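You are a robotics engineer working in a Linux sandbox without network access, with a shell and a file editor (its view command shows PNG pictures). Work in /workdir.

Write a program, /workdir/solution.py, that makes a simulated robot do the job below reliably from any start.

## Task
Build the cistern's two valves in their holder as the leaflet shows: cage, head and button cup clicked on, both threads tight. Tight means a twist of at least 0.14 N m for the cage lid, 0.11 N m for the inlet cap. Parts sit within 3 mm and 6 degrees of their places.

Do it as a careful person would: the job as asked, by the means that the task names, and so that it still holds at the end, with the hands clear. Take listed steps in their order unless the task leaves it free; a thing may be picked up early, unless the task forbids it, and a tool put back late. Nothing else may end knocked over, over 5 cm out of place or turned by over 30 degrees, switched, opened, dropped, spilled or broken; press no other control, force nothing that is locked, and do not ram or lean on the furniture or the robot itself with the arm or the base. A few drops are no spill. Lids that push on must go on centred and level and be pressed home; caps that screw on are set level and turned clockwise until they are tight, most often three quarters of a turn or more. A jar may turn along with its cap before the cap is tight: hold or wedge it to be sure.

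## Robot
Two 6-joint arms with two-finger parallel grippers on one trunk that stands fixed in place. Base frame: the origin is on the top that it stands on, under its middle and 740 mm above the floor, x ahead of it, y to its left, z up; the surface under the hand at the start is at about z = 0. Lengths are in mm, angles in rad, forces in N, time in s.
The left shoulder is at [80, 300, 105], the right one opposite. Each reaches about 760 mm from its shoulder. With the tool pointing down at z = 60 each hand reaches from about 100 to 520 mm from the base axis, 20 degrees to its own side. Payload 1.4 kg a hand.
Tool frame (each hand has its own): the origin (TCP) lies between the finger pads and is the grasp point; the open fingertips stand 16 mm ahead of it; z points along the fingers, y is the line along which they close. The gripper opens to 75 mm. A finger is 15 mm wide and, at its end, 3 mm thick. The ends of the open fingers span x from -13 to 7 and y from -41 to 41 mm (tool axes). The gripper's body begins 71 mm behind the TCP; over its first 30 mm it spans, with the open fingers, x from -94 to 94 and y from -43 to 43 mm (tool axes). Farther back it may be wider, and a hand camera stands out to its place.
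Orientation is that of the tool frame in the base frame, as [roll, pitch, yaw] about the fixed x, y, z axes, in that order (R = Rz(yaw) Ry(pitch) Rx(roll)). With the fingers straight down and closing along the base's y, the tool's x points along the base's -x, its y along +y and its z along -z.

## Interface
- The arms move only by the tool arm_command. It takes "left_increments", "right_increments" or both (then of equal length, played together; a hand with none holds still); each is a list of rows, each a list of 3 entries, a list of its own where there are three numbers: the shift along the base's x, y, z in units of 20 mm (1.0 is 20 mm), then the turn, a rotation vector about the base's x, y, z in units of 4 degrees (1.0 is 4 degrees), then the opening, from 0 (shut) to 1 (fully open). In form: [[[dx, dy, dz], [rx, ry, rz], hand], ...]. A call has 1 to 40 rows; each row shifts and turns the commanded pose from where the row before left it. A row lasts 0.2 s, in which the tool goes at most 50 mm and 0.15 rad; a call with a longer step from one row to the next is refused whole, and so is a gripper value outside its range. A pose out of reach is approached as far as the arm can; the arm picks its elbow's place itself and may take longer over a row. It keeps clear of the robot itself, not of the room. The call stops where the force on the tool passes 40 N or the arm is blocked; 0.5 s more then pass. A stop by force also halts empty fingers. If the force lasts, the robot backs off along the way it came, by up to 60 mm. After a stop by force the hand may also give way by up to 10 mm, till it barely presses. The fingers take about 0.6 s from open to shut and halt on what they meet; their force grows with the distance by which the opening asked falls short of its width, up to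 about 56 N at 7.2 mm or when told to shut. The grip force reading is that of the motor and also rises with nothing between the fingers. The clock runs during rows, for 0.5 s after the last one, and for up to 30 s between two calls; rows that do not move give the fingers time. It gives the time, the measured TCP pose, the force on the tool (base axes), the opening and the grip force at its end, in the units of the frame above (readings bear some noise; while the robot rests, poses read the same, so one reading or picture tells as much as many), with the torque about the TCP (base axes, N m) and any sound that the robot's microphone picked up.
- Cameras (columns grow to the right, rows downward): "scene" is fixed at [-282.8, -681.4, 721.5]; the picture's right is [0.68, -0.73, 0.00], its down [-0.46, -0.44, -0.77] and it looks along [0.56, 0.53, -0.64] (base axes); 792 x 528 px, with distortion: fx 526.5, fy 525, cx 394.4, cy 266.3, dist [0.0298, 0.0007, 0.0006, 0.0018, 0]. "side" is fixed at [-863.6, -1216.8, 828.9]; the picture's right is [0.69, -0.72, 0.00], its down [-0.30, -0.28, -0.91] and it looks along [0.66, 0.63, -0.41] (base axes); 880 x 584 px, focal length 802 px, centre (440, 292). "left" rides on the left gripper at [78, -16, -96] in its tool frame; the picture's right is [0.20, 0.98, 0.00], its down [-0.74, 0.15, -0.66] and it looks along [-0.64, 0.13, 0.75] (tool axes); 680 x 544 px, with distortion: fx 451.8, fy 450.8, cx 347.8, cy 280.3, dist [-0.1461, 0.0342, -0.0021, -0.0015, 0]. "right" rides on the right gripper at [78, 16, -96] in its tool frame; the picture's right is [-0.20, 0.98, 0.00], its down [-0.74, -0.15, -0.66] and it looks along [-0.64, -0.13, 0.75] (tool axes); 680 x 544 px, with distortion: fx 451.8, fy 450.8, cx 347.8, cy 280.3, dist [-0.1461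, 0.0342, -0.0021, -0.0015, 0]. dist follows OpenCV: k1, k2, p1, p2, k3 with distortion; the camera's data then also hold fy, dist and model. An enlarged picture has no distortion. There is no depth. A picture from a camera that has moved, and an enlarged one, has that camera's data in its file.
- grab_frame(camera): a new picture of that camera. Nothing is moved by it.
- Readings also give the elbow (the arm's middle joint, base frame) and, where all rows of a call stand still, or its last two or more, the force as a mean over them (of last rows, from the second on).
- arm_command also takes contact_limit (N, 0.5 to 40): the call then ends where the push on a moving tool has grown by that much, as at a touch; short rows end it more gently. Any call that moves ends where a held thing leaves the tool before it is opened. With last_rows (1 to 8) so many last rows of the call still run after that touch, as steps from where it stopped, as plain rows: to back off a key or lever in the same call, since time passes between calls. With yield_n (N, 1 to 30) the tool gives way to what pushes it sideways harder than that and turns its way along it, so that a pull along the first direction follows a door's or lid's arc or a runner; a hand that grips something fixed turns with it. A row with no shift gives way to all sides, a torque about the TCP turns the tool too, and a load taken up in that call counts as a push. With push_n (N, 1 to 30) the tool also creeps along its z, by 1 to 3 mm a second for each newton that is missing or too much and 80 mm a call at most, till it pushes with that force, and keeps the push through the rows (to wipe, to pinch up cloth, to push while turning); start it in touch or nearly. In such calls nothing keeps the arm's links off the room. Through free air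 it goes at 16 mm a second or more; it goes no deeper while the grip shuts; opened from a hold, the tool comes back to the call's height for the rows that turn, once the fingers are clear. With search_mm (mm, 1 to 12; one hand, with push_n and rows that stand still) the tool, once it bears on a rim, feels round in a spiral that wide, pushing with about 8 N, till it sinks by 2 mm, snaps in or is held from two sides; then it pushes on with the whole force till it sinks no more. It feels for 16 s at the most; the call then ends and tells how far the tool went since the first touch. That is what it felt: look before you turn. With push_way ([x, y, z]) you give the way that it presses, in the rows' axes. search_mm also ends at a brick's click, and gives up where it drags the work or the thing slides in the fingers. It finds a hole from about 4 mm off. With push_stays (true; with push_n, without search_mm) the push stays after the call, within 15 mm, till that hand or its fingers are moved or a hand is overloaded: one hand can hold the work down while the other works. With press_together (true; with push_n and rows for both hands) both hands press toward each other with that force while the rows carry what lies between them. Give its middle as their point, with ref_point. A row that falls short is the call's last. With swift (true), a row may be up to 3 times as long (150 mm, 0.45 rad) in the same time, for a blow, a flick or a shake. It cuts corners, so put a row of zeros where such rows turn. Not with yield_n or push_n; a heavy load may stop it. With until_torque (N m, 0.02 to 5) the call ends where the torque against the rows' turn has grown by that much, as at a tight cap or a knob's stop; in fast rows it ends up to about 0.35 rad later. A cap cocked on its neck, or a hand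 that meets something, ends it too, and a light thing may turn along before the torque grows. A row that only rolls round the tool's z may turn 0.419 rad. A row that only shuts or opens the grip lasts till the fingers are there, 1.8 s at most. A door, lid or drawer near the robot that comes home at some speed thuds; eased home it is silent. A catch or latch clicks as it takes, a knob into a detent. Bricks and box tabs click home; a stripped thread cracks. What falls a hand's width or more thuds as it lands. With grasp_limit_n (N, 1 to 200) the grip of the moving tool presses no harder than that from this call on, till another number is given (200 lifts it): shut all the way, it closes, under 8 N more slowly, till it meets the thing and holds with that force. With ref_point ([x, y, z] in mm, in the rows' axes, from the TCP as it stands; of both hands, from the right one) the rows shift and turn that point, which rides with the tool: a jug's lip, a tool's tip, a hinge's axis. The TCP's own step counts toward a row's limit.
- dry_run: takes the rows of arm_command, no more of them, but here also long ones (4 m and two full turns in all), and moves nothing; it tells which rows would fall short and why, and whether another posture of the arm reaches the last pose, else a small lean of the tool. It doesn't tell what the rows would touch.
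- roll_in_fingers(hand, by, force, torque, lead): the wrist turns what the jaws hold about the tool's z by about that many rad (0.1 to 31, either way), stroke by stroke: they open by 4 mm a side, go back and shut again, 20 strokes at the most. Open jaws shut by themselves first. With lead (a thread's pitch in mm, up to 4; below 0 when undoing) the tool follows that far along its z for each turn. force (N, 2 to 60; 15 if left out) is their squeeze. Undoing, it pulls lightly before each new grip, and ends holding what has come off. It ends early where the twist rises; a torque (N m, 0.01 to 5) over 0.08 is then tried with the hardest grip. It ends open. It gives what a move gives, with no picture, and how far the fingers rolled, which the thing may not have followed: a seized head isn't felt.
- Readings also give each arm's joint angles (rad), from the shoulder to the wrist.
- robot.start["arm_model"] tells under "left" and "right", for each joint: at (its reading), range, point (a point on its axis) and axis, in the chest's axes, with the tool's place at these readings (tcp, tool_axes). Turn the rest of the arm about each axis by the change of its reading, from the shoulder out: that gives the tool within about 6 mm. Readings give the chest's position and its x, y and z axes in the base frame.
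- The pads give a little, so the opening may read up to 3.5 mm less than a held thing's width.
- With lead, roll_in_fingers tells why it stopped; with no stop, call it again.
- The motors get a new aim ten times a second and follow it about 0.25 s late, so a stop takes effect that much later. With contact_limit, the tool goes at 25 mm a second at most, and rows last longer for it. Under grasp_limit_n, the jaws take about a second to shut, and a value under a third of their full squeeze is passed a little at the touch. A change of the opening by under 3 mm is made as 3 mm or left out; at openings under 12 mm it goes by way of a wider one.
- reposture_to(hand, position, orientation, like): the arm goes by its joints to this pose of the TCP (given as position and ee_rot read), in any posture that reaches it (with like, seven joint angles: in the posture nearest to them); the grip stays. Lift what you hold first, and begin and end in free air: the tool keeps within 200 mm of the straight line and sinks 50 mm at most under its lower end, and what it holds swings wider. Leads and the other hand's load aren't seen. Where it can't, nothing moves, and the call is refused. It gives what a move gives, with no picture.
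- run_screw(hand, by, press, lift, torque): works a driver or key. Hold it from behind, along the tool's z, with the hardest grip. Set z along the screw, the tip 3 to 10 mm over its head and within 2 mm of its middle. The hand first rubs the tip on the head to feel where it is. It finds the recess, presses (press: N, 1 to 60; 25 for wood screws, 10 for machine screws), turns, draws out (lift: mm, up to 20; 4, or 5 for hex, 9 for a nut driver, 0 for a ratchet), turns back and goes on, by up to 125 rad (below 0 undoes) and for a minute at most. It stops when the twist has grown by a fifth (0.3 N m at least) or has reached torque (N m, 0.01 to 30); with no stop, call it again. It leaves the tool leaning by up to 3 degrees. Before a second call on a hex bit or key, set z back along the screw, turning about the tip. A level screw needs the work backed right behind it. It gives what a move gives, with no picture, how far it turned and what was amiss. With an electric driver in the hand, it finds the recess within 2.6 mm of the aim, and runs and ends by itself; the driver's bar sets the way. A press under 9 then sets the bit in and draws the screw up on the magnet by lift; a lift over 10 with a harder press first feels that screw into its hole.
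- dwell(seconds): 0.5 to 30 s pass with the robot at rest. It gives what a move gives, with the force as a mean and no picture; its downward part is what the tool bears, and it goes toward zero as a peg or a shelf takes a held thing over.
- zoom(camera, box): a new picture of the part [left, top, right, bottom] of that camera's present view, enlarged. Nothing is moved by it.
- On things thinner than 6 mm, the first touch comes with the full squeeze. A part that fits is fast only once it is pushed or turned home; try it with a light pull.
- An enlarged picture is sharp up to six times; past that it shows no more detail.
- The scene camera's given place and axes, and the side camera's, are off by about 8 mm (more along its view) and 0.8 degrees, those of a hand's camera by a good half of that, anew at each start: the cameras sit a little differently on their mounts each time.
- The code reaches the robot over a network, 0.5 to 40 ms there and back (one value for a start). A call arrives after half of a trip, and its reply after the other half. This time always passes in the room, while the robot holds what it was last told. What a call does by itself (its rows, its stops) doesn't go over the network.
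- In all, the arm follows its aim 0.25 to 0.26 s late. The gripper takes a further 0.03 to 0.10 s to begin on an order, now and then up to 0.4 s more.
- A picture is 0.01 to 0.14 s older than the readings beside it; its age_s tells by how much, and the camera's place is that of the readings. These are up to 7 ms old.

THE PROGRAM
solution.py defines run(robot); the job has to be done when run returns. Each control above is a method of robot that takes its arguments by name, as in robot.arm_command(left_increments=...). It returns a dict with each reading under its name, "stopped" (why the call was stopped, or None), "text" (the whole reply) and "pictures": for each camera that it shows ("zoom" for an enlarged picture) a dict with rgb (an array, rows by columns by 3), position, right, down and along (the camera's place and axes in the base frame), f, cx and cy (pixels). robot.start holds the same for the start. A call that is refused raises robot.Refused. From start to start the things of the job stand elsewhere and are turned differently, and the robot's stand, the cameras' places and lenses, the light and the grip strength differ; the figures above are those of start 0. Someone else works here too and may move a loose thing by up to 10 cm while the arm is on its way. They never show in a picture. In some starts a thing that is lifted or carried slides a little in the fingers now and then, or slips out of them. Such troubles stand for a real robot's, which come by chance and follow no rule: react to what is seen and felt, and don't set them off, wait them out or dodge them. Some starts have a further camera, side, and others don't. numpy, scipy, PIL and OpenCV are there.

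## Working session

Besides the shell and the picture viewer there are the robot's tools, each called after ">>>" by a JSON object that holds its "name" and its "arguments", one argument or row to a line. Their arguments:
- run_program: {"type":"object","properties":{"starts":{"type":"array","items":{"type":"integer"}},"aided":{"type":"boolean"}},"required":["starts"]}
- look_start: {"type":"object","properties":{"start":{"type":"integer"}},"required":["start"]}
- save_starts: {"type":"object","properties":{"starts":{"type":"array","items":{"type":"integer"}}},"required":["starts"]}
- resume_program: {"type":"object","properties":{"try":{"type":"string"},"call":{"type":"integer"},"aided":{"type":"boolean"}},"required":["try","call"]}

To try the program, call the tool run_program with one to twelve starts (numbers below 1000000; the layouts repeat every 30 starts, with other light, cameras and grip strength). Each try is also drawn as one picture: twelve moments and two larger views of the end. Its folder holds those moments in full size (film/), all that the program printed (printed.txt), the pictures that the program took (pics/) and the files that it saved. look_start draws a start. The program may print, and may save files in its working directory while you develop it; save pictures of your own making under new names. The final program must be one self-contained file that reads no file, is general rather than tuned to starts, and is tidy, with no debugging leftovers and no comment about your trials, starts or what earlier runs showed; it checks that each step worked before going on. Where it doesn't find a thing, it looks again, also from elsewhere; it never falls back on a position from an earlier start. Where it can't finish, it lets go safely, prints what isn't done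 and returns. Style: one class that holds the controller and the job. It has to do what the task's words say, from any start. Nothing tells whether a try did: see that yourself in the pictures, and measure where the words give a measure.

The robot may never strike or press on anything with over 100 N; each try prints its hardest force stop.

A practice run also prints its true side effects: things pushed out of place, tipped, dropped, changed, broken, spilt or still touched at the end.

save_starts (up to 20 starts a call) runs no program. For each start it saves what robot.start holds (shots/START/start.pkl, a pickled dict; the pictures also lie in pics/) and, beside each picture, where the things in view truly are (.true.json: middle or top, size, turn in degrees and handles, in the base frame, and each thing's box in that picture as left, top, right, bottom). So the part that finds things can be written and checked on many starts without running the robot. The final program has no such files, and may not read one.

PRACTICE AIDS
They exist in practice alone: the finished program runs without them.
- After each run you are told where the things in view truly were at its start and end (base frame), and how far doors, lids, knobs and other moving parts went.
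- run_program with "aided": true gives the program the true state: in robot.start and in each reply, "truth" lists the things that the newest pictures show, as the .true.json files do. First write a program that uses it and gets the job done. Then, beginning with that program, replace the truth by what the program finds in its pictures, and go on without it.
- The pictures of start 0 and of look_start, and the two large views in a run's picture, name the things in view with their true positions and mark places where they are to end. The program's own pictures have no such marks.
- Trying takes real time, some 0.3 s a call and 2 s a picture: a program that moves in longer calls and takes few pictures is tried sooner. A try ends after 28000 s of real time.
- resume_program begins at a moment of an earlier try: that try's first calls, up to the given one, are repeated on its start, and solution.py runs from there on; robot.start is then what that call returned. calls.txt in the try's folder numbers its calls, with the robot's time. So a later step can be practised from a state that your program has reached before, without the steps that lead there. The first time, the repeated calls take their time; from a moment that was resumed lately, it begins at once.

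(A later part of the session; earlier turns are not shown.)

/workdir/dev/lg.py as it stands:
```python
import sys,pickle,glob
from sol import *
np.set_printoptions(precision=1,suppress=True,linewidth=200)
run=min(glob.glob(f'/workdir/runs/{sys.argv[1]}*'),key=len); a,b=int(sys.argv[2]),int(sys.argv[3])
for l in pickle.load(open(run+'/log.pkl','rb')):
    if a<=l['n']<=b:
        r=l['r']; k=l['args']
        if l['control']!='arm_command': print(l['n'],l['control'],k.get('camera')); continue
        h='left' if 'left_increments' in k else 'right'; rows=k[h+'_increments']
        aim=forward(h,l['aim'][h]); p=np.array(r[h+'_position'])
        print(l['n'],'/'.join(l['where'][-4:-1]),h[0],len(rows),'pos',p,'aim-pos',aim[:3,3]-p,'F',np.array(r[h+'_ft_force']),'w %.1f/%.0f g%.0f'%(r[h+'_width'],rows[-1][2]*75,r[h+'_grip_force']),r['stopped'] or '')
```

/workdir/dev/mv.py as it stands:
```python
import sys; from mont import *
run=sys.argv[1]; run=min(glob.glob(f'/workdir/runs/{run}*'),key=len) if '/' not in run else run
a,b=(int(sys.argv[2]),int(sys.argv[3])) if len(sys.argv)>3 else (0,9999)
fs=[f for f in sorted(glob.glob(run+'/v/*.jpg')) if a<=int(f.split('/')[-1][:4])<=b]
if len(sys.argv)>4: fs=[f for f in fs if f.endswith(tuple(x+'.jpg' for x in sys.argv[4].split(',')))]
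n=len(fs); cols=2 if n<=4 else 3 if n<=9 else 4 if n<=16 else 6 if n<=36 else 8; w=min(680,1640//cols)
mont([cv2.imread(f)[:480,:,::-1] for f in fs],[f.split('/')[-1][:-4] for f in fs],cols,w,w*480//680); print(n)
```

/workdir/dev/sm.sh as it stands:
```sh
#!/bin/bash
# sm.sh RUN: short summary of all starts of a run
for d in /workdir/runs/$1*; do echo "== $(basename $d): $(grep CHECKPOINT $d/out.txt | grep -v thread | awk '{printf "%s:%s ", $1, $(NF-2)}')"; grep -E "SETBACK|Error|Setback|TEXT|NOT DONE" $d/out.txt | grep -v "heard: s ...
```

>>> {"name": "run_program", "arguments": {
  "starts": [66,78,60,61,62,63,64,65,67,68,69,70]
}}

```text
start 66: the program ran to its end; ended at 869 s after 561 calls; force stops 0; side effects: none; picture: runs/052_start66/film.png
truly, at the start (base frame, mm): large gasket middle [330.0, 480.0, 6.0], turned 112.0 degrees; valve seat middle [534.0, 245.0, 77.0], turned 81.0 degrees; flush seal middle [130.0, 218.0, 8.0], turned -158.0 degrees; lift tube middle [671.0, 151.0, 43.0], turned 159.0 degrees; flush float middle [410.0, 228.0, 18.0], turned 144.0 degrees; full flush ring middle [362.0, 301.0, 11.0], turned -142.0 degrees; half flush stud middle [241.0, 379.0, 16.0], turned 28.0 degrees; small gasket middle [311.0, 245.0, 5.0], turned 3.0 degrees; inlet riser middle [131.0, 1.0, 16.0], turned -130.0 degrees; height ring middle [292.0, 114.0, 7.0], turned 110.0 degrees; inlet float middle [469.0, -13.0, 24.0], turned 138.0 degrees; inlet diaphragm middle [396.0, -129.0, 14.0], turned -73.0 degrees; valve cage middle [825.0, 255.0, 28.0], turned -28.0 degrees; cage lid middle [631.0, 353.0, 14.0], turned -67.0 degrees; button cup middle [710.0, 421.0, 14.0], turned 80.0 degrees; inlet head middle [245.0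, -254.0, 19.0], turned 57.0 degrees
truly, at the end (base frame, mm): large gasket middle [449.0, 109.0, 46.0], turned -32.0 degrees; valve seat middle [449.0, 109.0, 95.0], turned 47.0 degrees; flush seal middle [285.0, -141.0, 34.0], turned 49.0 degrees; lift tube middle [671.0, 151.0, 43.0], turned 159.0 degrees; flush float middle [410.0, 228.0, 18.0], turned 144.0 degrees; full flush ring middle [362.0, 301.0, 11.0], turned -142.0 degrees; half flush stud middle [241.0, 379.0, 16.0], turned 28.0 degrees; small gasket middle [353.0, 14.0, 45.0], turned -40.0 degrees; inlet riser middle [353.0, 14.0, 114.0], turned 133.0 degrees; height ring middle [354.0, 14.0, 112.0], turned 117.0 degrees; inlet float middle [469.0, -13.0, 24.0], turned 138.0 degrees; inlet diaphragm middle [396.0, -129.0, 14.0], turned -73.0 degrees; valve cage middle [825.0, 255.0, 28.0], turned -28.0 degrees; cage lid middle [631.0, 353.0, 14.0], turned -67.0 degrees; button cup middle [710.0, 421.0, 14.0], turned 80.0 degrees; inlet head middle [245.0, -254.0, 19.0], turned 57.0 degrees
Stopped: the flush seal could not be built in. Not done: flush seal, lift tube, inlet float, flush float, inlet head, valve cage, inlet diaphragm, inlet cap, cage lid, button cup, full flush ring, half flush stud

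start 78: the program ran to its end; ended at 1007 s after 827 calls; force stops 0; side effects: none; picture: runs/052_start78/film.png
truly, at the start (base frame, mm): large gasket middle [258.0, -71.0, 6.0], turned 53.0 degrees; valve seat middle [336.0, 341.0, 83.0], turned -83.0 degrees; flush seal middle [477.0, 155.0, 8.0], turned 141.0 degrees; lift tube middle [282.0, 36.0, 43.0], turned 139.0 degrees; flush float middle [160.0, 507.0, 18.0], turned -104.0 degrees; full flush ring middle [631.0, 360.0, 11.0], turned 140.0 degrees; half flush stud middle [285.0, 408.0, 16.0], turned -99.0 degrees; small gasket middle [146.0, 100.0, 5.0], turned -138.0 degrees; inlet riser middle [465.0, -296.0, 16.0], turned 167.0 degrees; height ring middle [494.0, 10.0, 7.0], turned -20.0 degrees; inlet float middle [144.0, -4.0, 24.0], turned 36.0 degrees; inlet diaphragm middle [92.0, -92.0, 14.0], turned -53.0 degrees; valve cage middle [380.0, 580.0, 28.0], turned 122.0 degrees; cage lid middle [165.0, 184.0, 14.0], turned 20.0 degrees; button cup middle [216.0, 393.0, 14.0], turned -50.0 degrees; inlet head middle [276.0, -190.0, 19.0], turned 166.0 degrees
truly, at the end (base frame, mm): large gasket middle [391.0, 145.0, 46.0], turned 125.0 degrees; valve seat middle [390.0, 145.0, 95.0], turned -92.0 degrees; flush seal middle [391.0, 145.0, 78.0], turned 164.0 degrees; lift tube middle [390.0, 145.0, 129.0], turned -151.0 degrees; flush float middle [391.0, 145.0, 108.0], turned -153.0 degrees; full flush ring middle [390.0, 146.0, 209.0], turned 91.0 degrees; half flush stud middle [390.0, 145.0, 214.0], turned -114.0 degrees; small gasket middle [390.0, 10.0, 45.0], turned 148.0 degrees; inlet riser middle [390.0, 10.0, 114.0], turned 176.0 degrees; height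 ring middle [390.0, 10.0, 112.0], turned -55.0 degrees; inlet float middle [390.0, 9.0, 143.0], turned -61.0 degrees; inlet diaphragm middle [390.0, 10.0, 232.0], turned -41.0 degrees; valve cage middle [390.0, 145.0, 119.0], turned -139.0 degrees; cage lid middle [390.0, 145.0, 181.0], turned -19.0 degrees; button cup middle [390.0, 145.0, 197.0], turned -167.0 degrees; inlet head middle [390.0, 10.0, 211.0], turned 144.0 degrees

start 60: the program ran to its end; ended at 1084 s after 941 calls; force stops 0; side effects: none; picture: runs/052_start60/film.png
truly, at the start (base frame, mm): large gasket middle [198.0, -135.0, 6.0], turned -62.0 degrees; valve seat middle [247.0, 14.0, 77.0], turned 14.0 degrees; flush seal middle [334.0, 36.0, 8.0], turned -93.0 degrees; lift tube middle [415.0, 126.0, 43.0], turned 67.0 degrees; flush float middle [440.0, 231.0, 18.0], turned -125.0 degrees; full flush ring middle [247.0, 126.0, 11.0], turned -36.0 degrees; half flush stud middle [319.0, 87.0, 16.0], turned 14.0 degrees; small gasket middle [467.0, -45.0, 5.0], turned 133.0 degrees; inlet riser middle [446.0, -315.0, 16.0], turned 94.0 degrees; height ring middle [278.0, -131.0, 7.0], turned 122.0 degrees; inlet float middle [281.0, -268.0, 24.0], turned -86.0 degrees; inlet diaphragm middle [326.0, -367.0, 14.0], turned 156.0 degrees; valve cage middle [550.0, 87.0, 60.0], turned -113.0 degrees; cage lid middle [147.0, 3.0, 14.0], turned -155.0 degrees; button cup middle [182.0, 286.0, 14.0], turned 56.0 degrees; inlet head middle [468.0, -180.0, 19.0], turned 122.0 degrees
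truly, at the end (base frame, mm): large gasket middle [390.0, -105.0, 46.0], turned -15.0 degrees; valve seat middle [390.0, -105.0, 95.0], turned -2.0 degrees; flush seal middle [390.0, -106.0, 77.0], turned -131.0 degrees; lift tube middle [389.0, -105.0, 128.0], turned 24.0 degrees; flush float middle [389.0, -105.0, 107.0], turned -119.0 degrees; full flush ring middle [391.0, -105.0, 209.0], turned -85.0 degrees; half flush stud middle [391.0, -105.0, 214.0], turned 12.0 degrees; small gasket middle [390.0, -240.0, 45.0], turned 101.0 degrees; inlet riser middle [390.0, -240.0, 114.0], turned 176.0 degrees; height ring middle [390.0, -240.0, 112.0], turned 124.0 degrees; inlet float middle [390.0, -241.0, 143.0], turned -130.0 degrees; inlet diaphragm middle [391.0, -240.0, 232.0], turned 44.0 degrees; valve cage middle [390.0, -105.0, 119.0], turned -167.0 degrees; cage lid middle [390.0, -105.0, 181.0], turned 136.0 degrees; button cup middle [390.0, -105.0, 197.0], turned 22.0 degrees; inlet head middle [390.0, -240.0, 211.0], turned 51.0 degrees

start 61: the program ran to its end; ended at 1883 s after 1605 calls; force stops 0; side effects: none; picture: runs/052_start61/film.png
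truly, at the start (base frame, mm): large gasket middle [439.0, -8.0, 6.0], turned -25.0 degrees; valve seat middle [575.0, -87.0, 77.0], turned 14.0 degrees; flush seal middle [185.0, -280.0, 8.0], turned 12.0 degrees; lift tube middle [160.0, 65.0, 43.0], turned 37.0 degrees; flush float middle [233.0, -199.0, 18.0], turned 161.0 degrees; full flush ring middle [486.0, -188.0, 11.0], turned -62.0 degrees; half flush stud middle [74.0, -108.0, 16.0], turned 153.0 degrees; small gasket middle [216.0, -353.0, 5.0], turned 52.0 degrees; inlet riser middle [475.0, -504.0, 16.0], turned -174.0 degrees; height ring middle [242.0, -640.0, 7.0], turned -179.0 degrees; inlet float middle [286.0, -279.0, 24.0], turned 101.0 degrees; inlet diaphragm middle [467.0, -756.0, 14.0], turned 159.0 degrees; valve cage middle [204.0, -94.0, 28.0], turned 176.0 degrees; cage lid middle [431.0, 186.0, 14.0], turned 175.0 degrees; button cup middle [327.0, -44.0, 14.0], turned -118.0 degrees; inlet head middle [331.0, -564.0, 19.0], turned -142.0 degrees
truly, at the end (base frame, mm): large gasket middle [390.0, -255.0, 46.0], turned -68.0 degrees; valve seat middle [390.0, -255.0, 95.0], turned 0.0 degrees; flush seal middle [390.0, -255.0, 77.0], turned -40.0 degrees; lift tube middle [390.0, -255.0, 128.0], turned -48.0 degrees; flush float middle [389.0, -255.0, 107.0], turned 105.0 degrees; full flush ring middle [486.0, -188.0, 11.0], turned -62.0 degrees; half flush stud middle [74.0, -108.0, 16.0], turned 153.0 degrees; small gasket middle [390.0, -390.0, 45.0], turned 36.0 degrees; inlet riser middle [390.0, -390.0, 114.0], turned -3.0 degrees; height ring middle [390.0, -390.0, 112.0], turned -105.0 degrees; inlet float middle [390.0, -390.0, 143.0], turned 31.0 degrees; inlet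 diaphragm middle [390.0, -390.0, 232.0], turned 151.0 degrees; valve cage middle [390.0, -255.0, 119.0], turned 148.0 degrees; cage lid middle [390.0, -255.0, 181.0], turned -179.0 degrees; button cup middle [400.0, -262.0, 203.0], turned -156.0 degrees; inlet head middle [390.0, -390.0, 211.0], turned -161.0 degrees
Stopped: the button cup could not be built in. Not done: button cup, full flush ring, half flush stud

start 62: the program ran to its end; ended at 534 s after 364 calls; force stops 1, the hardest at 125 N; side effects: none; picture: runs/052_start62/film.png
truly, at the start (base frame, mm): large gasket middle [473.0, -204.0, 6.0], turned 21.0 degrees; valve seat middle [297.0, -98.0, 77.0], turned 107.0 degrees; flush seal middle [265.0, -181.0, 8.0], turned -28.0 degrees; lift tube middle [293.0, -250.0, 43.0], turned 54.0 degrees; flush float middle [224.0, 10.0, 18.0], turned 22.0 degrees; full flush ring middle [339.0, -20.0, 11.0], turned -91.0 degrees; half flush stud middle [455.0, 156.0, 16.0], turned 121.0 degrees; small gasket middle [95.0, -104.0, 5.0], turned 24.0 degrees; inlet riser middle [230.0, -478.0, 16.0], turned 55.0 degrees; height ring middle [487.0, -284.0, 7.0], turned 32.0 degrees; inlet float middle [187.0, -298.0, 24.0], turned 152.0 degrees; inlet diaphragm middle [269.0, -586.0, 14.0], turned 3.0 degrees; valve cage middle [454.0, 17.0, 28.0], turned 173.0 degrees; cage lid middle [125.0, 57.0, 14.0], turned 142.0 degrees; button cup middle [143.0, -185.0, 14.0], turned 97.0 degrees; inlet head middle [70.0, -508.0, 19.0], turned 70.0 degrees
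truly, at the end (base frame, mm): large gasket middle [739.0, 29.0, 30.0], turned 156.0 degrees; valve seat middle [753.0, 79.0, 20.0], turned 156.0 degrees; flush seal middle [597.0, 254.0, 12.0], turned 67.0 degrees; lift tube middle [293.0, -250.0, 43.0], turned 54.0 degrees; flush float middle [224.0, 10.0, 18.0], turned 22.0 degrees; full flush ring middle [339.0, -20.0, 11.0], turned -91.0 degrees; half flush stud middle [455.0, 156.0, 16.0], turned 121.0 degrees; small gasket middle [390.0, -391.0, 45.0], turned 176.0 degrees; inlet riser middle [389.0, -390.0, 114.0], turned 90.0 degrees; height ring middle [389.0, -390.0, 112.0], turned -10.0 degrees; inlet float middle [187.0, -298.0, 24.0], turned 152.0 degrees; inlet diaphragm middle [269.0, -586.0, 14.0], turned 3.0 degrees; valve cage middle [454.0, 17.0, 28.0], turned 173.0 degrees; cage lid middle [125.0, 57.0, 14.0], turned 142.0 degrees; button cup middle [143.0, -185.0, 14.0], turned 97.0 degrees; inlet head middle [70.0, -508.0, 19.0], turned 70.0 degrees
Stopped: the flush seal could not be built in. Not done: flush seal, lift tube, inlet float, flush float, inlet head, valve cage, inlet diaphragm, inlet cap, cage lid, button cup, full flush ring, half flush stud

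start 63: the program ran to its end; ended at 487 s after 319 calls; force stops 0; side effects: none; picture: runs/052_start63/film.png
truly, at the start (base frame, mm): large gasket middle [295.0, -40.0, 6.0], turned 132.0 degrees; valve seat middle [543.0, 148.0, 77.0], turned 83.0 degrees; flush seal middle [168.0, -253.0, 8.0], turned -92.0 degrees; lift tube middle [239.0, -250.0, 43.0], turned -3.0 degrees; flush float middle [86.0, -6.0, 18.0], turned 170.0 degrees; full flush ring middle [105.0, -88.0, 11.0], turned 76.0 degrees; half flush stud middle [269.0, 259.0, 16.0], turned -83.0 degrees; small gasket middle [230.0, -184.0, 5.0], turned 126.0 degrees; inlet riser middle [268.0, -463.0, 16.0], turned 145.0 degrees; height ring middle [204.0, -25.0, 7.0], turned 171.0 degrees; inlet float middle [180.0, -566.0, 24.0], turned 122.0 degrees; inlet diaphragm middle [388.0, -539.0, 14.0], turned 10.0 degrees; valve cage middle [368.0, 229.0, 28.0], turned -173.0 degrees; cage lid middle [385.0, 121.0, 14.0], turned -143.0 degrees; button cup middle [285.0, 104.0, 14.0], turned -107.0 degrees; inlet head middle [150.0, -450.0, 19.0], turned -175.0 degrees
truly, at the end (base frame, mm): large gasket middle [390.0, -155.0, 46.0], turned 121.0 degrees; valve seat middle [392.0, -157.0, 95.0], turned 0.0 degrees; flush seal middle [200.0, -241.0, 8.0], turned -91.0 degrees; lift tube middle [235.0, -252.0, 43.0], turned -7.0 degrees; flush float middle [86.0, -6.0, 18.0], turned 170.0 degrees; full flush ring middle [105.0, -88.0, 11.0], turned 76.0 degrees; half flush stud middle [269.0, 259.0, 16.0], turned -83.0 degrees; small gasket middle [389.0, -290.0, 45.0], turned 127.0 degrees; inlet riser middle [390.0, -290.0, 114.0], turned -90.0 degrees; height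 ring middle [389.0, -290.0, 112.0], turned 39.0 degrees; inlet float middle [180.0, -566.0, 24.0], turned 122.0 degrees; inlet diaphragm middle [388.0, -539.0, 14.0], turned 10.0 degrees; valve cage middle [368.0, 229.0, 28.0], turned -173.0 degrees; cage lid middle [385.0, 121.0, 14.0], turned -143.0 degrees; button cup middle [285.0, 104.0, 14.0], turned -107.0 degrees; inlet head middle [150.0, -450.0, 19.0], turned -175.0 degrees
Stopped: the flush seal could not be built in. Not done: flush seal, lift tube, inlet float, flush float, inlet head, valve cage, inlet diaphragm, inlet cap, cage lid, button cup, full flush ring, half flush stud

start 64: the program ran to its end; ended at 1176 s after 873 calls; force stops 0; side effects: none; picture: runs/052_start64/film.png
truly, at the start (base frame, mm): large gasket middle [212.0, 576.0, 6.0], turned 11.0 degrees; valve seat middle [540.0, 519.0, 77.0], turned 18.0 degrees; flush seal middle [247.0, 148.0, 8.0], turned 154.0 degrees; lift tube middle [477.0, 267.0, 43.0], turned 103.0 degrees; flush float middle [103.0, 453.0, 18.0], turned -133.0 degrees; full flush ring middle [295.0, 689.0, 11.0], turned -129.0 degrees; half flush stud middle [58.0, 595.0, 16.0], turned 113.0 degrees; small gasket middle [200.0, 355.0, 5.0], turned -61.0 degrees; inlet riser middle [262.0, 289.0, 16.0], turned 27.0 degrees; height ring middle [168.0, 167.0, 7.0], turned 31.0 degrees; inlet float middle [386.0, -22.0, 24.0], turned 98.0 degrees; inlet diaphragm middle [178.0, 82.0, 14.0], turned -26.0 degrees; valve cage middle [355.0, 589.0, 28.0], turned 162.0 degrees; cage lid middle [577.0, 698.0, 14.0], turned -132.0 degrees; button cup middle [260.0, 441.0, 14.0], turned 35.0 degrees; inlet head middle [283.0, 50.0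, 19.0], turned -54.0 degrees
truly, at the end (base frame, mm): large gasket middle [390.0, 345.0, 46.0], turned -15.0 degrees; valve seat middle [390.0, 345.0, 95.0], turned -2.0 degrees; flush seal middle [391.0, 345.0, 77.0], turned 146.0 degrees; lift tube middle [390.0, 345.0, 128.0], turned 124.0 degrees; flush float middle [389.0, 345.0, 107.0], turned -141.0 degrees; full flush ring middle [391.0, 345.0, 209.0], turned -148.0 degrees; half flush stud middle [391.0, 345.0, 214.0], turned 78.0 degrees; small gasket middle [390.0, 209.0, 45.0], turned -145.0 degrees; inlet riser middle [390.0, 210.0, 114.0], turned 176.0 degrees; height ring middle [390.0, 210.0, 112.0], turned 3.0 degrees; inlet float middle [391.0, 210.0, 143.0], turned 159.0 degrees; inlet diaphragm middle [390.0, 210.0, 232.0], turned 62.0 degrees; valve cage middle [390.0, 345.0, 119.0], turned 147.0 degrees; cage lid middle [390.0, 345.0, 181.0], turned -121.0 degrees; button cup middle [390.0, 345.0, 197.0], turned 91.0 degrees; inlet head middle [390.0, 210.0, 211.0], turned -60.0 degrees

start 65: the program ran to its end; ended at 1004 s after 843 calls; force stops 0; side effects: none; picture: runs/052_start65/film.png
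truly, at the start (base frame, mm): large gasket middle [127.0, 203.0, 6.0], turned 131.0 degrees; valve seat middle [458.0, 235.0, 77.0], turned 177.0 degrees; flush seal middle [246.0, 305.0, 8.0], turned -21.0 degrees; lift tube middle [420.0, 408.0, 43.0], turned 17.0 degrees; flush float middle [156.0, 390.0, 18.0], turned 114.0 degrees; full flush ring middle [331.0, 406.0, 11.0], turned 125.0 degrees; half flush stud middle [198.0, 130.0, 16.0], turned -129.0 degrees; small gasket middle [163.0, 58.0, 5.0], turned -1.0 degrees; inlet riser middle [416.0, -321.0, 16.0], turned 84.0 degrees; height ring middle [197.0, -249.0, 7.0], turned 97.0 degrees; inlet float middle [113.0, -115.0, 24.0], turned -32.0 degrees; inlet diaphragm middle [250.0, -45.0, 14.0], turned 94.0 degrees; valve cage middle [335.0, 541.0, 28.0], turned 0.0 degrees; cage lid middle [558.0, 491.0, 14.0], turned 162.0 degrees; button cup middle [590.0, 360.0, 14.0], turned 75.0 degrees; inlet head middle [326.0, -171.0, 19.0], turned -167.0 degrees
truly, at the end (base frame, mm): large gasket middle [390.0, 145.0, 46.0], turned 71.0 degrees; valve seat middle [390.0, 145.0, 95.0], turned 179.0 degrees; flush seal middle [389.0, 145.0, 77.0], turned -146.0 degrees; lift tube middle [390.0, 146.0, 128.0], turned -65.0 degrees; flush float middle [390.0, 146.0, 107.0], turned 103.0 degrees; full flush ring middle [390.0, 144.0, 209.0], turned 126.0 degrees; half flush stud middle [390.0, 145.0, 214.0], turned -56.0 degrees; small gasket middle [390.0, 10.0, 45.0], turned -58.0 degrees; inlet riser middle [390.0, 10.0, 114.0], turned 177.0 degrees; height ring middle [390.0, 11.0, 112.0], turned 148.0 degrees; inlet float middle [391.0, 11.0, 143.0], turned 20.0 degrees; inlet diaphragm middle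 [390.0, 10.0, 232.0], turned -62.0 degrees; valve cage middle [390.0, 145.0, 119.0], turned -177.0 degrees; cage lid middle [390.0, 145.0, 181.0], turned 132.0 degrees; button cup middle [390.0, 145.0, 197.0], turned 111.0 degrees; inlet head middle [390.0, 10.0, 211.0], turned -7.0 degrees

start 67: the program ran to its end; ended at 1031 s after 843 calls; force stops 0; side effects: none; picture: runs/052_start67/film.png
truly, at the start (base frame, mm): large gasket middle [226.0, -100.0, 6.0], turned 43.0 degrees; valve seat middle [61.0, -86.0, 77.0], turned -2.0 degrees; flush seal middle [178.0, -276.0, 8.0], turned -164.0 degrees; lift tube middle [276.0, 52.0, 43.0], turned -175.0 degrees; flush float middle [170.0, -372.0, 18.0], turned 111.0 degrees; full flush ring middle [263.0, -302.0, 11.0], turned -80.0 degrees; half flush stud middle [158.0, -23.0, 16.0], turned 6.0 degrees; small gasket middle [257.0, -420.0, 5.0], turned 167.0 degrees; inlet riser middle [401.0, -594.0, 16.0], turned -112.0 degrees; height ring middle [515.0, -284.0, 7.0], turned -99.0 degrees; inlet float middle [155.0, -664.0, 24.0], turned 45.0 degrees; inlet diaphragm middle [340.0, -497.0, 14.0], turned -129.0 degrees; valve cage middle [380.0, 15.0, 28.0], turned 107.0 degrees; cage lid middle [551.0, -4.0, 14.0], turned -113.0 degrees; button cup middle [144.0, -191.0, 14.0], turned 143.0 degrees; inlet head middle [92.0, -482.0, 19.0], turned 96.0 degrees
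truly, at the end (base frame, mm): large gasket middle [390.0, -255.0, 46.0], turned 52.0 degrees; valve seat middle [390.0, -255.0, 95.0], turned 89.0 degrees; flush seal middle [390.0, -255.0, 77.0], turned -130.0 degrees; lift tube middle [390.0, -255.0, 128.0], turned 162.0 degrees; flush float middle [390.0, -255.0, 107.0], turned -47.0 degrees; full flush ring middle [390.0, -255.0, 209.0], turned -132.0 degrees; half flush stud middle [390.0, -255.0, 214.0], turned -108.0 degrees; small gasket middle [390.0, -390.0, 45.0], turned 150.0 degrees; inlet riser middle [390.0, -390.0, 114.0], turned 87.0 degrees; height ring middle [390.0, -390.0, 112.0], turned -59.0 degrees; inlet float middle [389.0, -390.0, 143.0], turned 39.0 degrees; inlet diaphragm middle [390.0, -390.0, 232.0], turned 146.0 degrees; valve cage middle [390.0, -255.0, 119.0], turned -114.0 degrees; cage lid middle [390.0, -255.0, 181.0], turned -92.0 degrees; button cup middle [390.0, -255.0, 197.0], turned 17.0 degrees; inlet head middle [390.0, -390.0, 211.0], turned 146.0 degrees

start 68: the program ran to its end; ended at 562 s after 440 calls; force stops 1, the hardest at 40 N; side effects: none; picture: runs/052_start68/film.png
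truly, at the start (base frame, mm): large gasket middle [72.0, 116.0, 6.0], turned 91.0 degrees; valve seat middle [380.0, 146.0, 77.0], turned -8.0 degrees; flush seal middle [276.0, -197.0, 8.0], turned -103.0 degrees; lift tube middle [266.0, -90.0, 43.0], turned 165.0 degrees; flush float middle [136.0, -87.0, 18.0], turned 169.0 degrees; full flush ring middle [230.0, 97.0, 11.0], turned -141.0 degrees; half flush stud middle [296.0, 145.0, 16.0], turned 152.0 degrees; small gasket middle [257.0, -340.0, 5.0], turned 24.0 degrees; inlet riser middle [424.0, -533.0, 16.0], turned 88.0 degrees; height ring middle [495.0, -255.0, 7.0], turned -133.0 degrees; inlet float middle [173.0, -293.0, 24.0], turned -136.0 degrees; inlet diaphragm middle [256.0, -446.0, 14.0], turned 83.0 degrees; valve cage middle [557.0, 86.0, 28.0], turned 111.0 degrees; cage lid middle [323.0, 51.0, 14.0], turned -116.0 degrees; button cup middle [204.0, -175.0, 14.0], turned 102.0 degrees; inlet head middle [221.0, -504.0, 19.0], turned -167.0 degrees
truly, at the end (base frame, mm): large gasket middle [390.0, -154.0, 46.0], turned -157.0 degrees; valve seat middle [254.0, -32.0, 20.0], turned -127.0 degrees; flush seal middle [389.0, -154.0, 52.0], turned -146.0 degrees; lift tube middle [265.0, -91.0, 43.0], turned 165.0 degrees; flush float middle [136.0, -87.0, 18.0], turned 169.0 degrees; full flush ring middle [230.0, 97.0, 11.0], turned -141.0 degrees; half flush stud middle [296.0, 145.0, 16.0], turned 152.0 degrees; small gasket middle [390.0, -290.0, 45.0], turned 11.0 degrees; inlet riser middle [389.0, -289.0, 114.0], turned 92.0 degrees; height ring middle [389.0, -290.0, 112.0], turned 149.0 degrees; inlet float middle [173.0, -293.0, 24.0], turned -136.0 degrees; inlet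 diaphragm middle [256.0, -446.0, 14.0], turned 83.0 degrees; valve cage middle [557.0, 86.0, 28.0], turned 111.0 degrees; cage lid middle [323.0, 51.0, 14.0], turned -116.0 degrees; button cup middle [204.0, -175.0, 14.0], turned 102.0 degrees; inlet head middle [221.0, -504.0, 19.0], turned -167.0 degrees
Stopped: the flush seal could not be built in. Not done: flush seal, lift tube, inlet float, flush float, inlet head, valve cage, inlet diaphragm, inlet cap, cage lid, button cup, full flush ring, half flush stud

start 69: the program ran to its end; ended at 1467 s after 1257 calls; force stops 0; side effects: none; picture: runs/052_start69/film.png
truly, at the start (base frame, mm): large gasket middle [238.0, -203.0, 6.0], turned -87.0 degrees; valve seat middle [551.0, 190.0, 77.0], turned 101.0 degrees; flush seal middle [307.0, -411.0, 8.0], turned -20.0 degrees; lift tube middle [268.0, 222.0, 43.0], turned -99.0 degrees; flush float middle [123.0, -111.0, 18.0], turned -103.0 degrees; full flush ring middle [298.0, 5.0, 11.0], turned -111.0 degrees; half flush stud middle [285.0, -55.0, 16.0], turned 39.0 degrees; small gasket middle [205.0, 8.0, 5.0], turned 92.0 degrees; inlet riser middle [241.0, -380.0, 96.0], turned 171.0 degrees; height ring middle [513.0, -488.0, 7.0], turned 35.0 degrees; inlet float middle [226.0, -458.0, 24.0], turned 163.0 degrees; inlet diaphragm middle [448.0, -626.0, 14.0], turned 166.0 degrees; valve cage middle [314.0, 119.0, 28.0], turned -165.0 degrees; cage lid middle [148.0, 124.0, 14.0], turned -84.0 degrees; button cup middle [360.0, 216.0, 14.0], turned -173.0 degrees; inlet head middle [149.0, -193.0, 19.0], turned 89.0 degrees
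truly, at the end (base frame, mm): large gasket middle [390.0, -154.0, 46.0], turned -39.0 degrees; valve seat middle [390.0, -155.0, 95.0], turned 88.0 degrees; flush seal middle [390.0, -155.0, 77.0], turned 38.0 degrees; lift tube middle [390.0, -155.0, 129.0], turned -146.0 degrees; flush float middle [389.0, -155.0, 108.0], turned -120.0 degrees; full flush ring middle [390.0, -156.0, 209.0], turned -173.0 degrees; half flush stud middle [390.0, -155.0, 214.0], turned 54.0 degrees; small gasket middle [389.0, -290.0, 45.0], turned -61.0 degrees; inlet riser middle [390.0, -290.0, 114.0], turned 177.0 degrees; height ring middle [390.0, -290.0, 112.0], turned 22.0 degrees; inlet float middle [389.0, -290.0, 143.0], turned -105.0 degrees; inlet diaphragm middle [390.0, -290.0, 232.0], turned 138.0 degrees; valve cage middle [390.0, -155.0, 119.0], turned 146.0 degrees; cage lid middle [390.0, -155.0, 181.0], turned -117.0 degrees; button cup middle [390.0, -155.0, 197.0], turned -175.0 degrees; inlet head middle [390.0, -290.0, 211.0], turned -94.0 degrees

start 70: the program ran to its end; ended at 1179 s after 909 calls; force stops 0; side effects: none; picture: runs/052_start70/film.png
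truly, at the start (base frame, mm): large gasket middle [147.0, 129.0, 6.0], turned 34.0 degrees; valve seat middle [482.0, 266.0, 77.0], turned 121.0 degrees; flush seal middle [302.0, 327.0, 8.0], turned 100.0 degrees; lift tube middle [287.0, 263.0, 43.0], turned 11.0 degrees; flush float middle [301.0, 188.0, 18.0], turned 120.0 degrees; full flush ring middle [118.0, 455.0, 11.0], turned 59.0 degrees; half flush stud middle [208.0, 323.0, 16.0], turned 50.0 degrees; small gasket middle [541.0, -228.0, 5.0], turned 130.0 degrees; inlet riser middle [386.0, -314.0, 16.0], turned 15.0 degrees; height ring middle [253.0, -169.0, 7.0], turned -162.0 degrees; inlet float middle [257.0, -76.0, 24.0], turned -84.0 degrees; inlet diaphragm middle [197.0, -187.0, 14.0], turned -120.0 degrees; valve cage middle [439.0, 384.0, 60.0], turned -104.0 degrees; cage lid middle [489.0, 476.0, 14.0], turned 167.0 degrees; button cup middle [301.0, 483.0, 14.0], turned 52.0 degrees; inlet head middle [476.0, -14.0, 19.0], turned -73.0 degrees
truly, at the end (base frame, mm): large gasket middle [390.0, 145.0, 46.0], turned 161.0 degrees; valve seat middle [390.0, 145.0, 95.0], turned 89.0 degrees; flush seal middle [390.0, 145.0, 77.0], turned 67.0 degrees; lift tube middle [390.0, 145.0, 129.0], turned -51.0 degrees; flush float middle [391.0, 145.0, 108.0], turned 89.0 degrees; full flush ring middle [390.0, 145.0, 209.0], turned 17.0 degrees; half flush stud middle [390.0, 145.0, 214.0], turned 8.0 degrees; small gasket middle [391.0, 10.0, 45.0], turned 178.0 degrees; inlet riser middle [390.0, 10.0, 114.0], turned 176.0 degrees; height ring middle [390.0, 10.0, 112.0], turned -138.0 degrees; inlet float middle [391.0, 10.0, 143.0], turned -77.0 degrees; inlet diaphragm middle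 [390.0, 10.0, 232.0], turned -101.0 degrees; valve cage middle [390.0, 145.0, 119.0], turned -150.0 degrees; cage lid middle [390.0, 145.0, 181.0], turned 165.0 degrees; button cup middle [390.0, 145.0, 197.0], turned 41.0 degrees; inlet head middle [390.0, 10.0, 211.0], turned -82.0 degrees
```

```bash
cd /workdir/dev; ./sm.sh 052 130 10 | sed -E 's/^(== [^:]*:).* ([0-9]+:[a-z]+) $/\1 \2/'
```

```text
== 052_start60: 939:stud
76 SETBACK small gasket it is not right down
228 SETBACK inlet riser it does not go on
280 TEXT stopped in row 1 (left hand): the arm was blocked; the commanded pose is now the measured one
834 SETBACK button cup there is no free place to look from
836 SETBACK button cup there is no free place to look from
838 SETBACK button cup there is no free place to look from
839 SETBACK button cup there is no free place to look from
840 SETBACK button cup there is no free place to look from
== 052_start61: 867:lid
262 SETBACK flush seal it cannot be set down with this hold
265 SETBACK flush seal it cannot be set down with this hold
289 SETBACK flush seal it cannot be set down with this hold
292 SETBACK flush seal it cannot be set down with this hold
348 SETBACK flush seal it is not right down
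375 SETBACK flush seal it does not show on its place
383 SETBACK flush seal it is not right down
414 SETBACK flush seal it is not right down
632 SETBACK inlet diaphragm it does not look as expected
1027 SETBACK button cup it does not go on
== 052_start62: 207:ring
251 SETBACK flush seal it is not right down
270 TEXT heard: thud | stopped in row 3 (right hand): the force on the tool passed its limit at 125 N (the readings are from after
271 SETBACK flush seal stopped in row 3 (right hand): the force on the tool passed its limit at 125 N (the readings are from after
308 SETBACK flush seal it is nowhere to be seen
344 SETBACK flush seal it is nowhere to be seen
350 SETBACK flush seal no hand can take it
352 SETBACK flush seal no hand can take it
354 SETBACK flush seal no hand can take it
356 SETBACK flush seal no hand can take it
358 SETBACK flush seal no hand can take it
== 052_start63: 192:ring
108 SETBACK valve seat there is no free path
253 SETBACK flush seal it does not show on its place
263 SETBACK flush seal no hand can take it
266 SETBACK flush seal no hand can take it
268 SETBACK flush seal no hand can take it
270 SETBACK flush seal no hand can take it
273 SETBACK flush seal no hand can take it
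301 SETBACK flush seal it is nowhere to be seen
311 SETBACK flush seal no hand can take it
315 SETBACK flush seal no hand can take it
== 052_start64: 871:stud
132 SETBACK inlet riser it does not look as expected
252 SETBACK flush seal it cannot be set down with this hold
256 SETBACK flush seal it cannot be set down with this hold
464 SETBACK valve cage it is no longer where it was
== 052_start65: 841:stud
136 SETBACK valve seat it is no longer where it was
256 SETBACK flush seal it is not right down
450 SETBACK valve cage it does not look as expected
747 SETBACK button cup it does not look as expected
== 052_start66: 283:ring
27 SETBACK large gasket it is no longer where it was
95 SETBACK inlet riser no hand can take it
99 SETBACK inlet riser no hand can take it
324 SETBACK flush seal it is no longer where it was
352 SETBACK flush seal it is nowhere to be seen
380 SETBACK flush seal it is nowhere to be seen
396 SETBACK flush seal no hand can take it
424 SETBACK flush seal it is nowhere to be seen
460 SETBACK flush seal it is nowhere to be seen
492 SETBACK flush seal no hand can take it
== 052_start67: 841:stud
302 SETBACK flush seal it is not right down
== 052_start68: 245:ring
34 SETBACK large gasket the hand does not get there
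102 SETBACK inlet riser it is no longer where it was
276 TEXT stopped in row 2 (right hand): the force on the tool passed its limit at 40 N (the readings are from after the stop); the
277 SETBACK flush seal stopped in row 2 (right hand): the force on the tool passed its limit at 40 N (the readings are from after 
281 SETBACK flush seal it is not right down
289 SETBACK flush seal it cannot be set down with this hold
292 SETBACK flush seal it cannot be set down with this hold
316 SETBACK flush seal the fingers missed it
326 SETBACK flush seal it cannot be set down with this hold
359 TEXT heard: thud
== 052_start69: 1255:stud
153 TEXT stopped in row 3 (left hand): the arm was blocked; the commanded pose is now the measured one
175 TEXT stopped in row 3 (left hand): the arm was blocked; the commanded pose is now the measured one
200 TEXT stopped in row 3 (left hand): the arm was blocked; the commanded pose is now the measured one
256 TEXT stopped in row 1 (left hand): the arm was blocked; the commanded pose is now the measured one
263 SETBACK inlet riser it is not right down
309 TEXT stopped in row 3 (left hand): the arm was blocked; the commanded pose is now the measured one
316 SETBACK inlet riser it is not right down
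742 SETBACK inlet head the fingers missed it
758 SETBACK inlet head the fingers missed it
775 SETBACK inlet head the fingers missed it
== 052_start70: 907:stud
852 SETBACK half flush stud it cannot be set down with this hold
855 SETBACK half flush stud it cannot be set down with this hold
== 052_start78: 825:stud
437 SETBACK valve cage it is not right down
```

```bash
cd /workdir/dev; cat seal.py; python seal.py 052 2>&1 | cut -c1-420
```

```text
import sys,glob,re
for d in sorted(g for r in sys.argv[1:] for g in glob.glob('/workdir/runs/%s*'%r)):
    t=open(d+'/out.txt').read()
    if 'CHECKPOINT height ring' in t: t=t.split('CHECKPOINT height ring')[1]
    t=t.split('CHECKPOINT flush seal')[0]; o=[]
    for l in t.split('\n')[:75]:
        if m:=re.search(r'plan flush seal cost \S+ (\w)\w+ h\d+ (t\S+)',l): o.append('\n   '+m[1]+m[2])
        elif m:=re.search(r'gripped (\S+) \S+ (\S+)',l): o.append('g%.1f'%float(m[1]))
        elif m:=re.search(r'(start|lower) (\S+) \[(.*)\] (\S+)',l): x=list(map(float,m[3].split())); o.append('%s%.0f:%.0f'%(m[1][0],float(m[2]),x[2]))
        elif m:=re.search(r'  off deg\[(.*)\] mm\[(.*)\]',l): a=list(map(float,m[1].split())); o.append('OFF %.0fd z%s'%((a[0]**2+a[1]**2)**.5,m[2].split()[2]))
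        elif m:=re.search(r'held.*off (\S+) (\S+) (\S+) (\S+)',l): o.append('(%s,%s,%s)'%m.groups()[1:]) if float(m[4])<115 else 0
        elif 'SETBACK' in l: o.append('SB')
    print(d[-11:],*o)
052_start60 
   rt44 g15.4 (-0.5,-0.7,105.2) (-0.1,-0.0,99.2) l4:97 l3:96 l5:94 l7:92 l11:90 l9:88 l13:83 l10:77 l12:64 l11:49 l11:36 l12:20 l12:4 l12:-4 OFF 1d z-0.4
052_start61 
   lt44 g15.4 
   rt44 g15.4 SB SB 
   rt44 g17.1 SB SB 
   rt44 g12.9 (-0.6,-0.5,104.7) (1.1,-1.3,99.2) l4:97 l3:95 l5:93 l7:92 l11:91 l15:89 l14:86 l15:84 l18:82 l19:77 l20:74 l23:73 l27:72 l31:71 OFF 40d z96.8 SB 
   rt75 g17.6 (0.5,-1.0,101.0) l4:103 l8:102 l12:101 l16:100 l20:97 l18:95 l21:94 l25:94 l29:92 SB OFF 6d z99.3 SB 
   rt56 g14.3 (0.9,-1.2,100.6) l4:100 l8:98 l7:96 l9:95 l11:93 l15:92 l19:90 l17:87
052_start62 
   rt44 g11.7 (-0.8,0.4,105.3) (1.3,-1.3,100.2) l4:100 l8:99 l12:95 l10:94 l14:92 l13:90 l17:90 l21:84 l18:81 l22:77 l23:75 l26:75 l30:74 OFF 44d z97.7 SB 
   rt75 g17.7 (0.1,0.2,101.8) l4:101 l3:101 l7:101 SB SB SB SB SB SB SB SB SB
052_start63 
   lt44 g14.1 
   rt44 g11.7 (-2.1,-1.0,105.6) (-0.6,-0.5,105.8) (-1.0,0.1,100.4) l4:95 l2:96 l6:87 SB SB SB SB SB SB SB SB SB SB
052_start64 
   lt44 g16.8 SB SB 
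   lt44 g16.5 (0.6,-0.2,106.1) (0.9,0.7,99.0) l4:99 l8:98 l12:94 l10:93 l14:92 l18:87 l16:84 l18:72 l16:60 l18:44 l17:30 l17:13 l17:-0 OFF 1d z0.2
052_start65 
   lt44 g14.6 (-0.5,-0.1,106.4) (-0.1,-0.3,99.3) l4:96 l3:93 l4:90 l7:86 l8:86 l12:84 l16:83 l20:80 l18:76 l20:75 l24:74 l28:72 l32:70 l28:28 OFF 5d z27.3 SB 
   lt50 g17.6 (-0.4,0.0,27.4) l4:25 l8:23 l7:14 l5:2 l7:-3 OFF 0d z-0.4
052_start66 
   rt35 g15.6 
   lt44 SB SB SB SB SB SB SB SB SB SB
052_start67 
   lt35 g15.4 
   rt44 g11.9 (0.8,-0.4,105.9) (0.5,-0.6,100.5) l4:99 l8:98 l12:97 l11:90 l11:89 l15:87 l14:87 l18:86 l22:81 l19:80 l23:80 l27:79 l31:79 OFF 7d z88. SB 
   rt50 g17.7 (0.3,-0.2,88.6) l4:88 l8:87 l12:84 l11:81 l13:73 l11:59 l12:43 l11:29 l12:14 l12:-1 OFF 1d z-0.
052_start68 
   rt44 g12.0 (-1.7,0.6,105.1) (-0.4,-0.6,105.1) (0.6,1.2,100.6) l4:99 l3:98 SB OFF 57d z97.2 SB 
   rt44 g18.0 SB SB 
   rt44 g22.2 SB 
   rt44 g16.1 SB 
   rt44 g16.8 (-0.2,0.5,105.0) SB SB SB SB
052_start69 
   rt44 g16.7 (-0.9,0.8,106.7) (-0.3,0.1,107.4) (-0.3,0.9,97.6) l4:96 l8:95 l12:92 l10:90 l13:89 l17:87 l16:83 l17:80 l19:76 l20:74 l24:74 l28:73 l32:42 l17:23 l14:8 l15:-2 OFF 2d z0.1
052_start70 
   lt44 g16.8 (0.9,-0.8,105.1) (1.7,0.8,105.6) (1.8,-0.1,105.4) (1.6,0.7,99.3) l4:98 l8:94 l6:92 l9:88 l10:80 l10:65 l10:52 l10:37 l10:22 l10:7 l10:-1 OFF 2d z0.3
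052_start78 
   lt-30 g16.2 (1.8,-0.6,105.9) (0.8,-0.2,106.2) (1.7,-1.1,98.8) l4:97 l3:96 l7:94 l6:92 l8:90 l10:89 l14:86 l13:78 l12:65 l12:50 l12:35 l12:20 l12:5 l12:-3 OFF 2d z-0.1
```

```bash
cd /workdir/dev; awk '$1>=207 && $1<=275' ../runs/052_start62/out.txt | cut -c1-170; python mv.py 052_start62 226 270 l,r,lz,rz; python lg.py 052_start62 226 272 | cut -c1-170
```

```text
207 check 0.80 0.75
207   off deg[ 0.3 -0.2  0. ] mm[ 0.1  0.2 -0.1]
207 CHECKPOINT height ring t253 c33
208 plan flush seal cost 3.0 right h12 t44 open 43 rest None
215 gripped 11.70 18.60 19.60
217  held r 0.82 dg 0.9d 0.6 
220  held r 0.82 lz 0.80 dg 0.4d 1.1 off 0.8d -0.4 2.7 129.5
224  held r 0.84 lz 0.75 dg 0.2d 0.3 off 0.4d -0.8 0.4 105.3
233  held r 0.69 lz 0.70 dg 3.7d 0.8 off 3.3d 1.3 -1.3 100.2
234   lower 4 [ 0.7 -0.1 99.8] 11.70
235   lower 8 [ 0.4 -1.8 99.1] 11.40
236   lower 12 [ 1.2 -3.2 94.8] 12.00
237   lower 9.87 [ 5.5 -4.1 93.6] 12.70
238   lower 13.87 [ 2.3 -4.2 91.7] 12.00
239   lower 12.94 [ 5.3 -4.9 90.5] 12.00
240   lower 16.94 [ 3.2 -4.5 89.5] 12.20
241   lower 20.94 [-0.5 -3.1 83.9] 12.50
242   lower 18.17 [ 8.3 -7.3 81.1] 12.50
243   lower 21.86 [ 5.5 -3.3 77.3] 14.00
244   lower 23.30 [ 4.4 -5.1 75.4] 16.10
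245   lower 26.27 [ 4.9 -5.  74.6] 16.60
246   lower 30.27 [ 4.6 -5.7 73.9] 16.60
247 down 85.35 0.00
251 check 0.22 0.46
251 askew 0.89 0.85
251   off deg[33.3 29.   0. ] mm[ 0.1 -0.2 97.7]
251 SETBACK flush seal it is not right down
251 plan flush seal cost 2.9 right h12 t75 open 43 rest None
258 gripped 17.70 18.60 13.30
266  held r 0.56 lz 0.74 dg 11.2d 4.2 off 9.6d 0.1 0.2 101.8
267   lower 4 [ -0.8  -0.5 100.9] 12.20
268   lower 3.18 [  1.1  -0.9 101.2] 12.00
269   lower 7.18 [  0.4   0.2 100.7] 11.70
270 TEXT heard: thud | stopped in row 3 (right hand): the force on the tool passed its limit at 125 N (the readings are from after the stop); the commanded pose is now th
271 SETBACK flush seal stopped in row 3 (right hand): the force on the tool passed its limit at 125 N (the readings are from after the stop); the commanded pose is now th
8
226 insert/push_down/set_opening r 2 pos [ 386.8 -250.4  189.8] aim-pos [ 0.2 -0.2 -1.4] F [1.3 0.1 1.7] w 23.7/24 g0 
227 push_down/carry_to/glide r 1 pos [ 386.5 -250.3  188.6] aim-pos [-0.  -0.1 -1.9] F [-0.4  0.8  0.1] w 23.7/24 g0 
228 push_down/carry_to/settle r 1 pos [ 386.5 -250.3  188.6] aim-pos [ 0.1  0.1 -1.4] F [-0.2  0.3  1.3] w 23.7/24 g0 
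229 push_down/carry_to/settle r 1 pos [ 386.6 -249.6  188.4] aim-pos [-0.3 -0.4 -1.7] F [0.2 0.2 1.7] w 23.7/24 g0 
230 push_down/carry_to/settle r 1 pos [ 385.8 -250.3  188.3] aim-pos [ 0.4 -0.1 -1.7] F [ 0.  -0.3 -1.1] w 23.7/24 g0 
231 insert/push_down/set_opening r 2 pos [ 387.  -250.8  189. ] aim-pos [-0.8  0.4 -2.4] F [0.6 0.5 0.4] w 11.4/0 g39 
232 grab_frame right
233 zoom left
234 lower/bear_on/press r 2 pos [ 385.2 -249.1  187.6] aim-pos [-11.    0.  -15.4] F [1.4 0.1 2.8] w 11.7/0 g39 
235 lower/bear_on/press r 3 pos [ 384.8 -250.5  186.8] aim-pos [-22.1   1.4 -29.8] F [-1.8  0.6  9.3] w 11.4/0 g40 
236 lower/bear_on/press r 3 pos [ 385.6 -251.9  182.5] aim-pos [-35.4   2.5 -39.5] F [ 1.9 -2.5  6.2] w 12.0/0 g42 
237 lower/bear_on/press r 3 pos [ 389.2 -253.1  180.9] aim-pos [-33.3   3.6 -43.8] F [ 2.7 -2.6  8.5] w 12.7/0 g47 
238 lower/bear_on/press r 3 pos [ 386.4 -252.8  179.1] aim-pos [-42.8   3.  -47.4] F [ 1.9 -0.9 13.5] w 12.0/0 g41 
239 lower/bear_on/press r 2 pos [ 389.  -253.8  177.9] aim-pos [-43.1   3.9 -50.7] F [ 2.9 -0.6 13. ] w 12.0/0 g40 
240 lower/bear_on/press r 3 pos [ 387.2 -253.3  177. ] aim-pos [-54.4   2.9 -57.3] F [ 4.2 -3.5 14.2] w 12.2/0 g43 
241 lower/bear_on/press r 3 pos [ 384.  -251.5  171.6] aim-pos [-65.5   0.1 -63.5] F [ 3.2 -1.2 18. ] w 12.5/0 g45 
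242 lower/bear_on/press r 3 pos [ 391.5 -256.4  168.3] aim-pos [-65.3   4.9 -68.7] F [ 3.8 -4.  16.8] w 12.5/0 g39 
243 lower/bear_on/press r 3 pos [ 389.4 -252.5  165. ] aim-pos [-76.7   0.  -74. ] F [ 2.3 -1.5 21.4] w 14.0/0 g47 
244 lower/bear_on/press r 2 pos [ 388.1 -254.   163. ] aim-pos [-81.8   0.8 -80.3] F [ 1.7 -1.8 23.9] w 16.1/0 g52 
245 lower/bear_on/press r 2 pos [ 388.6 -253.9  162.2] aim-pos [-93.7  -0.3 -85.4] F [ 3.2 -2.5 26.6] w 16.6/0 g52 
246 lower/bear_on/press r 2 pos [ 388.4 -254.5  161.4] aim-pos [-108.1   -0.8  -87.2] F [ 4.8 -4.  28.5] w 16.6/0 g52 
247 insert/bear_on/press r 16 pos [ 391.7 -253.7  172.7] aim-pos [ -6.9   4.6 -11.8] F [3.  1.6 4.1] w 16.6/0 g52 
248 release/let_go/set_opening r 2 pos [ 390.9 -252.5  172.5] aim-pos [ -6.1   3.4 -11.6] F [0.7 0.2 3.3] w 29.4/30 g0 
249 release/let_go/glide r 5 pos [ 369.6 -238.9  221.5] aim-pos [ 1.9 -0.3  0.9] F [-1.5 -2.1 -1.2] w 29.6/30 g0 
250 zoom left
251 grab_frame right
252 build_in/pick/travel r 4 pos [ 370.  -239.7  232.4] aim-pos [ 1.1 -1.3  0. ] F [-3.  -0.5 -3. ] w 42.6/43 g0 
253 grab_frame right
254 build_in/pick/glide r 6 pos [ 394.2 -256.5  184.7] aim-pos [ 1.  -1.3 -1.8] F [0.  0.4 1.7] w 42.6/43 g0 
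255 grab_frame right
256 build_in/pick/glide r 1 pos [ 394.1 -257.   184.1] aim-pos [ 1.1 -1.6  1.1] F [0.7 0.5 1.2] w 42.6/43 g0 
257 build_in/pick/settle r 1 pos [ 394.2 -258.2  184.7] aim-pos [ 1.3 -0.4  1. ] F [1.2 1.2 0. ] w 42.6/43 g0 
258 build_in/pick/set_opening r 2 pos [ 394.6 -257.7  185.5] aim-pos [ 0.9 -0.9  0.2] F [ 0.3  0.2 -0.2] w 17.7/0 g13 
259 push_down/carry_to/glide r 40 pos [ 386.7 -249.4  184.5] aim-pos [-1.7  0.2 -3.2] F [2.1 1.9 3.2] w 17.7/0 g14 
260 push_down/carry_to/glide r 3 pos [ 386.1 -249.2  184.2] aim-pos [-1.1 -0.  -2.9] F [-1.5 -1.   0.5] w 17.7/0 g12 
261 insert/push_down/set_opening r 2 pos [ 385.4 -249.2  183.1] aim-pos [-0.4 -0.  -1.8] F [ 0.1 -0.5  1.5] w 23.7/24 g0 
262 push_down/carry_to/glide r 1 pos [ 386.4 -248.   181.8] aim-pos [-1.  -0.9 -1.9] F [0.4 1.5 0.9] w 23.7/24 g0 
263 push_down/carry_to/settle r 1 pos [ 385.4 -249.2  181.3] aim-pos [-0.6 -0.3 -0.2] F [-0.6 -0.8 -0.5] w 23.7/24 g0 
264 insert/push_down/set_opening r 2 pos [ 385.6 -249.1  182.2] aim-pos [-0.8 -0.4 -1.1] F [ 0.4  0.2 -0.1] w 11.7/0 g32 
265 grab_frame right
266 zoom left
267 lower/bear_on/press r 6 pos [ 383.4 -248.7  181.2] aim-pos [ -3.6  -1.9 -17.7] F [-0.5  0.3  3.2] w 12.2/0 g37 
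268 lower/bear_on/press r 2 pos [ 385.1 -249.   181.6] aim-pos [ -4.3  -1.1 -20.9] F [-0.7  0.4  5. ] w 12.0/0 g35 
269 lower/bear_on/press r 3 pos [ 384.4 -247.9  181. ] aim-pos [ -9.4  -5.  -33.7] F [0.9 0.8 6.2] w 11.7/0 g34 
270 lower/bear_on/press r 3 pos [ 388.3 -243.1  199.4] aim-pos [-20.4 -13.4 -70.8] F [-0.7  0.3 -2.5] w 30.7/0 g0 stopped in row 3 (right hand): the force on the tool pas
271 reposture_to None
272 dwell None
```

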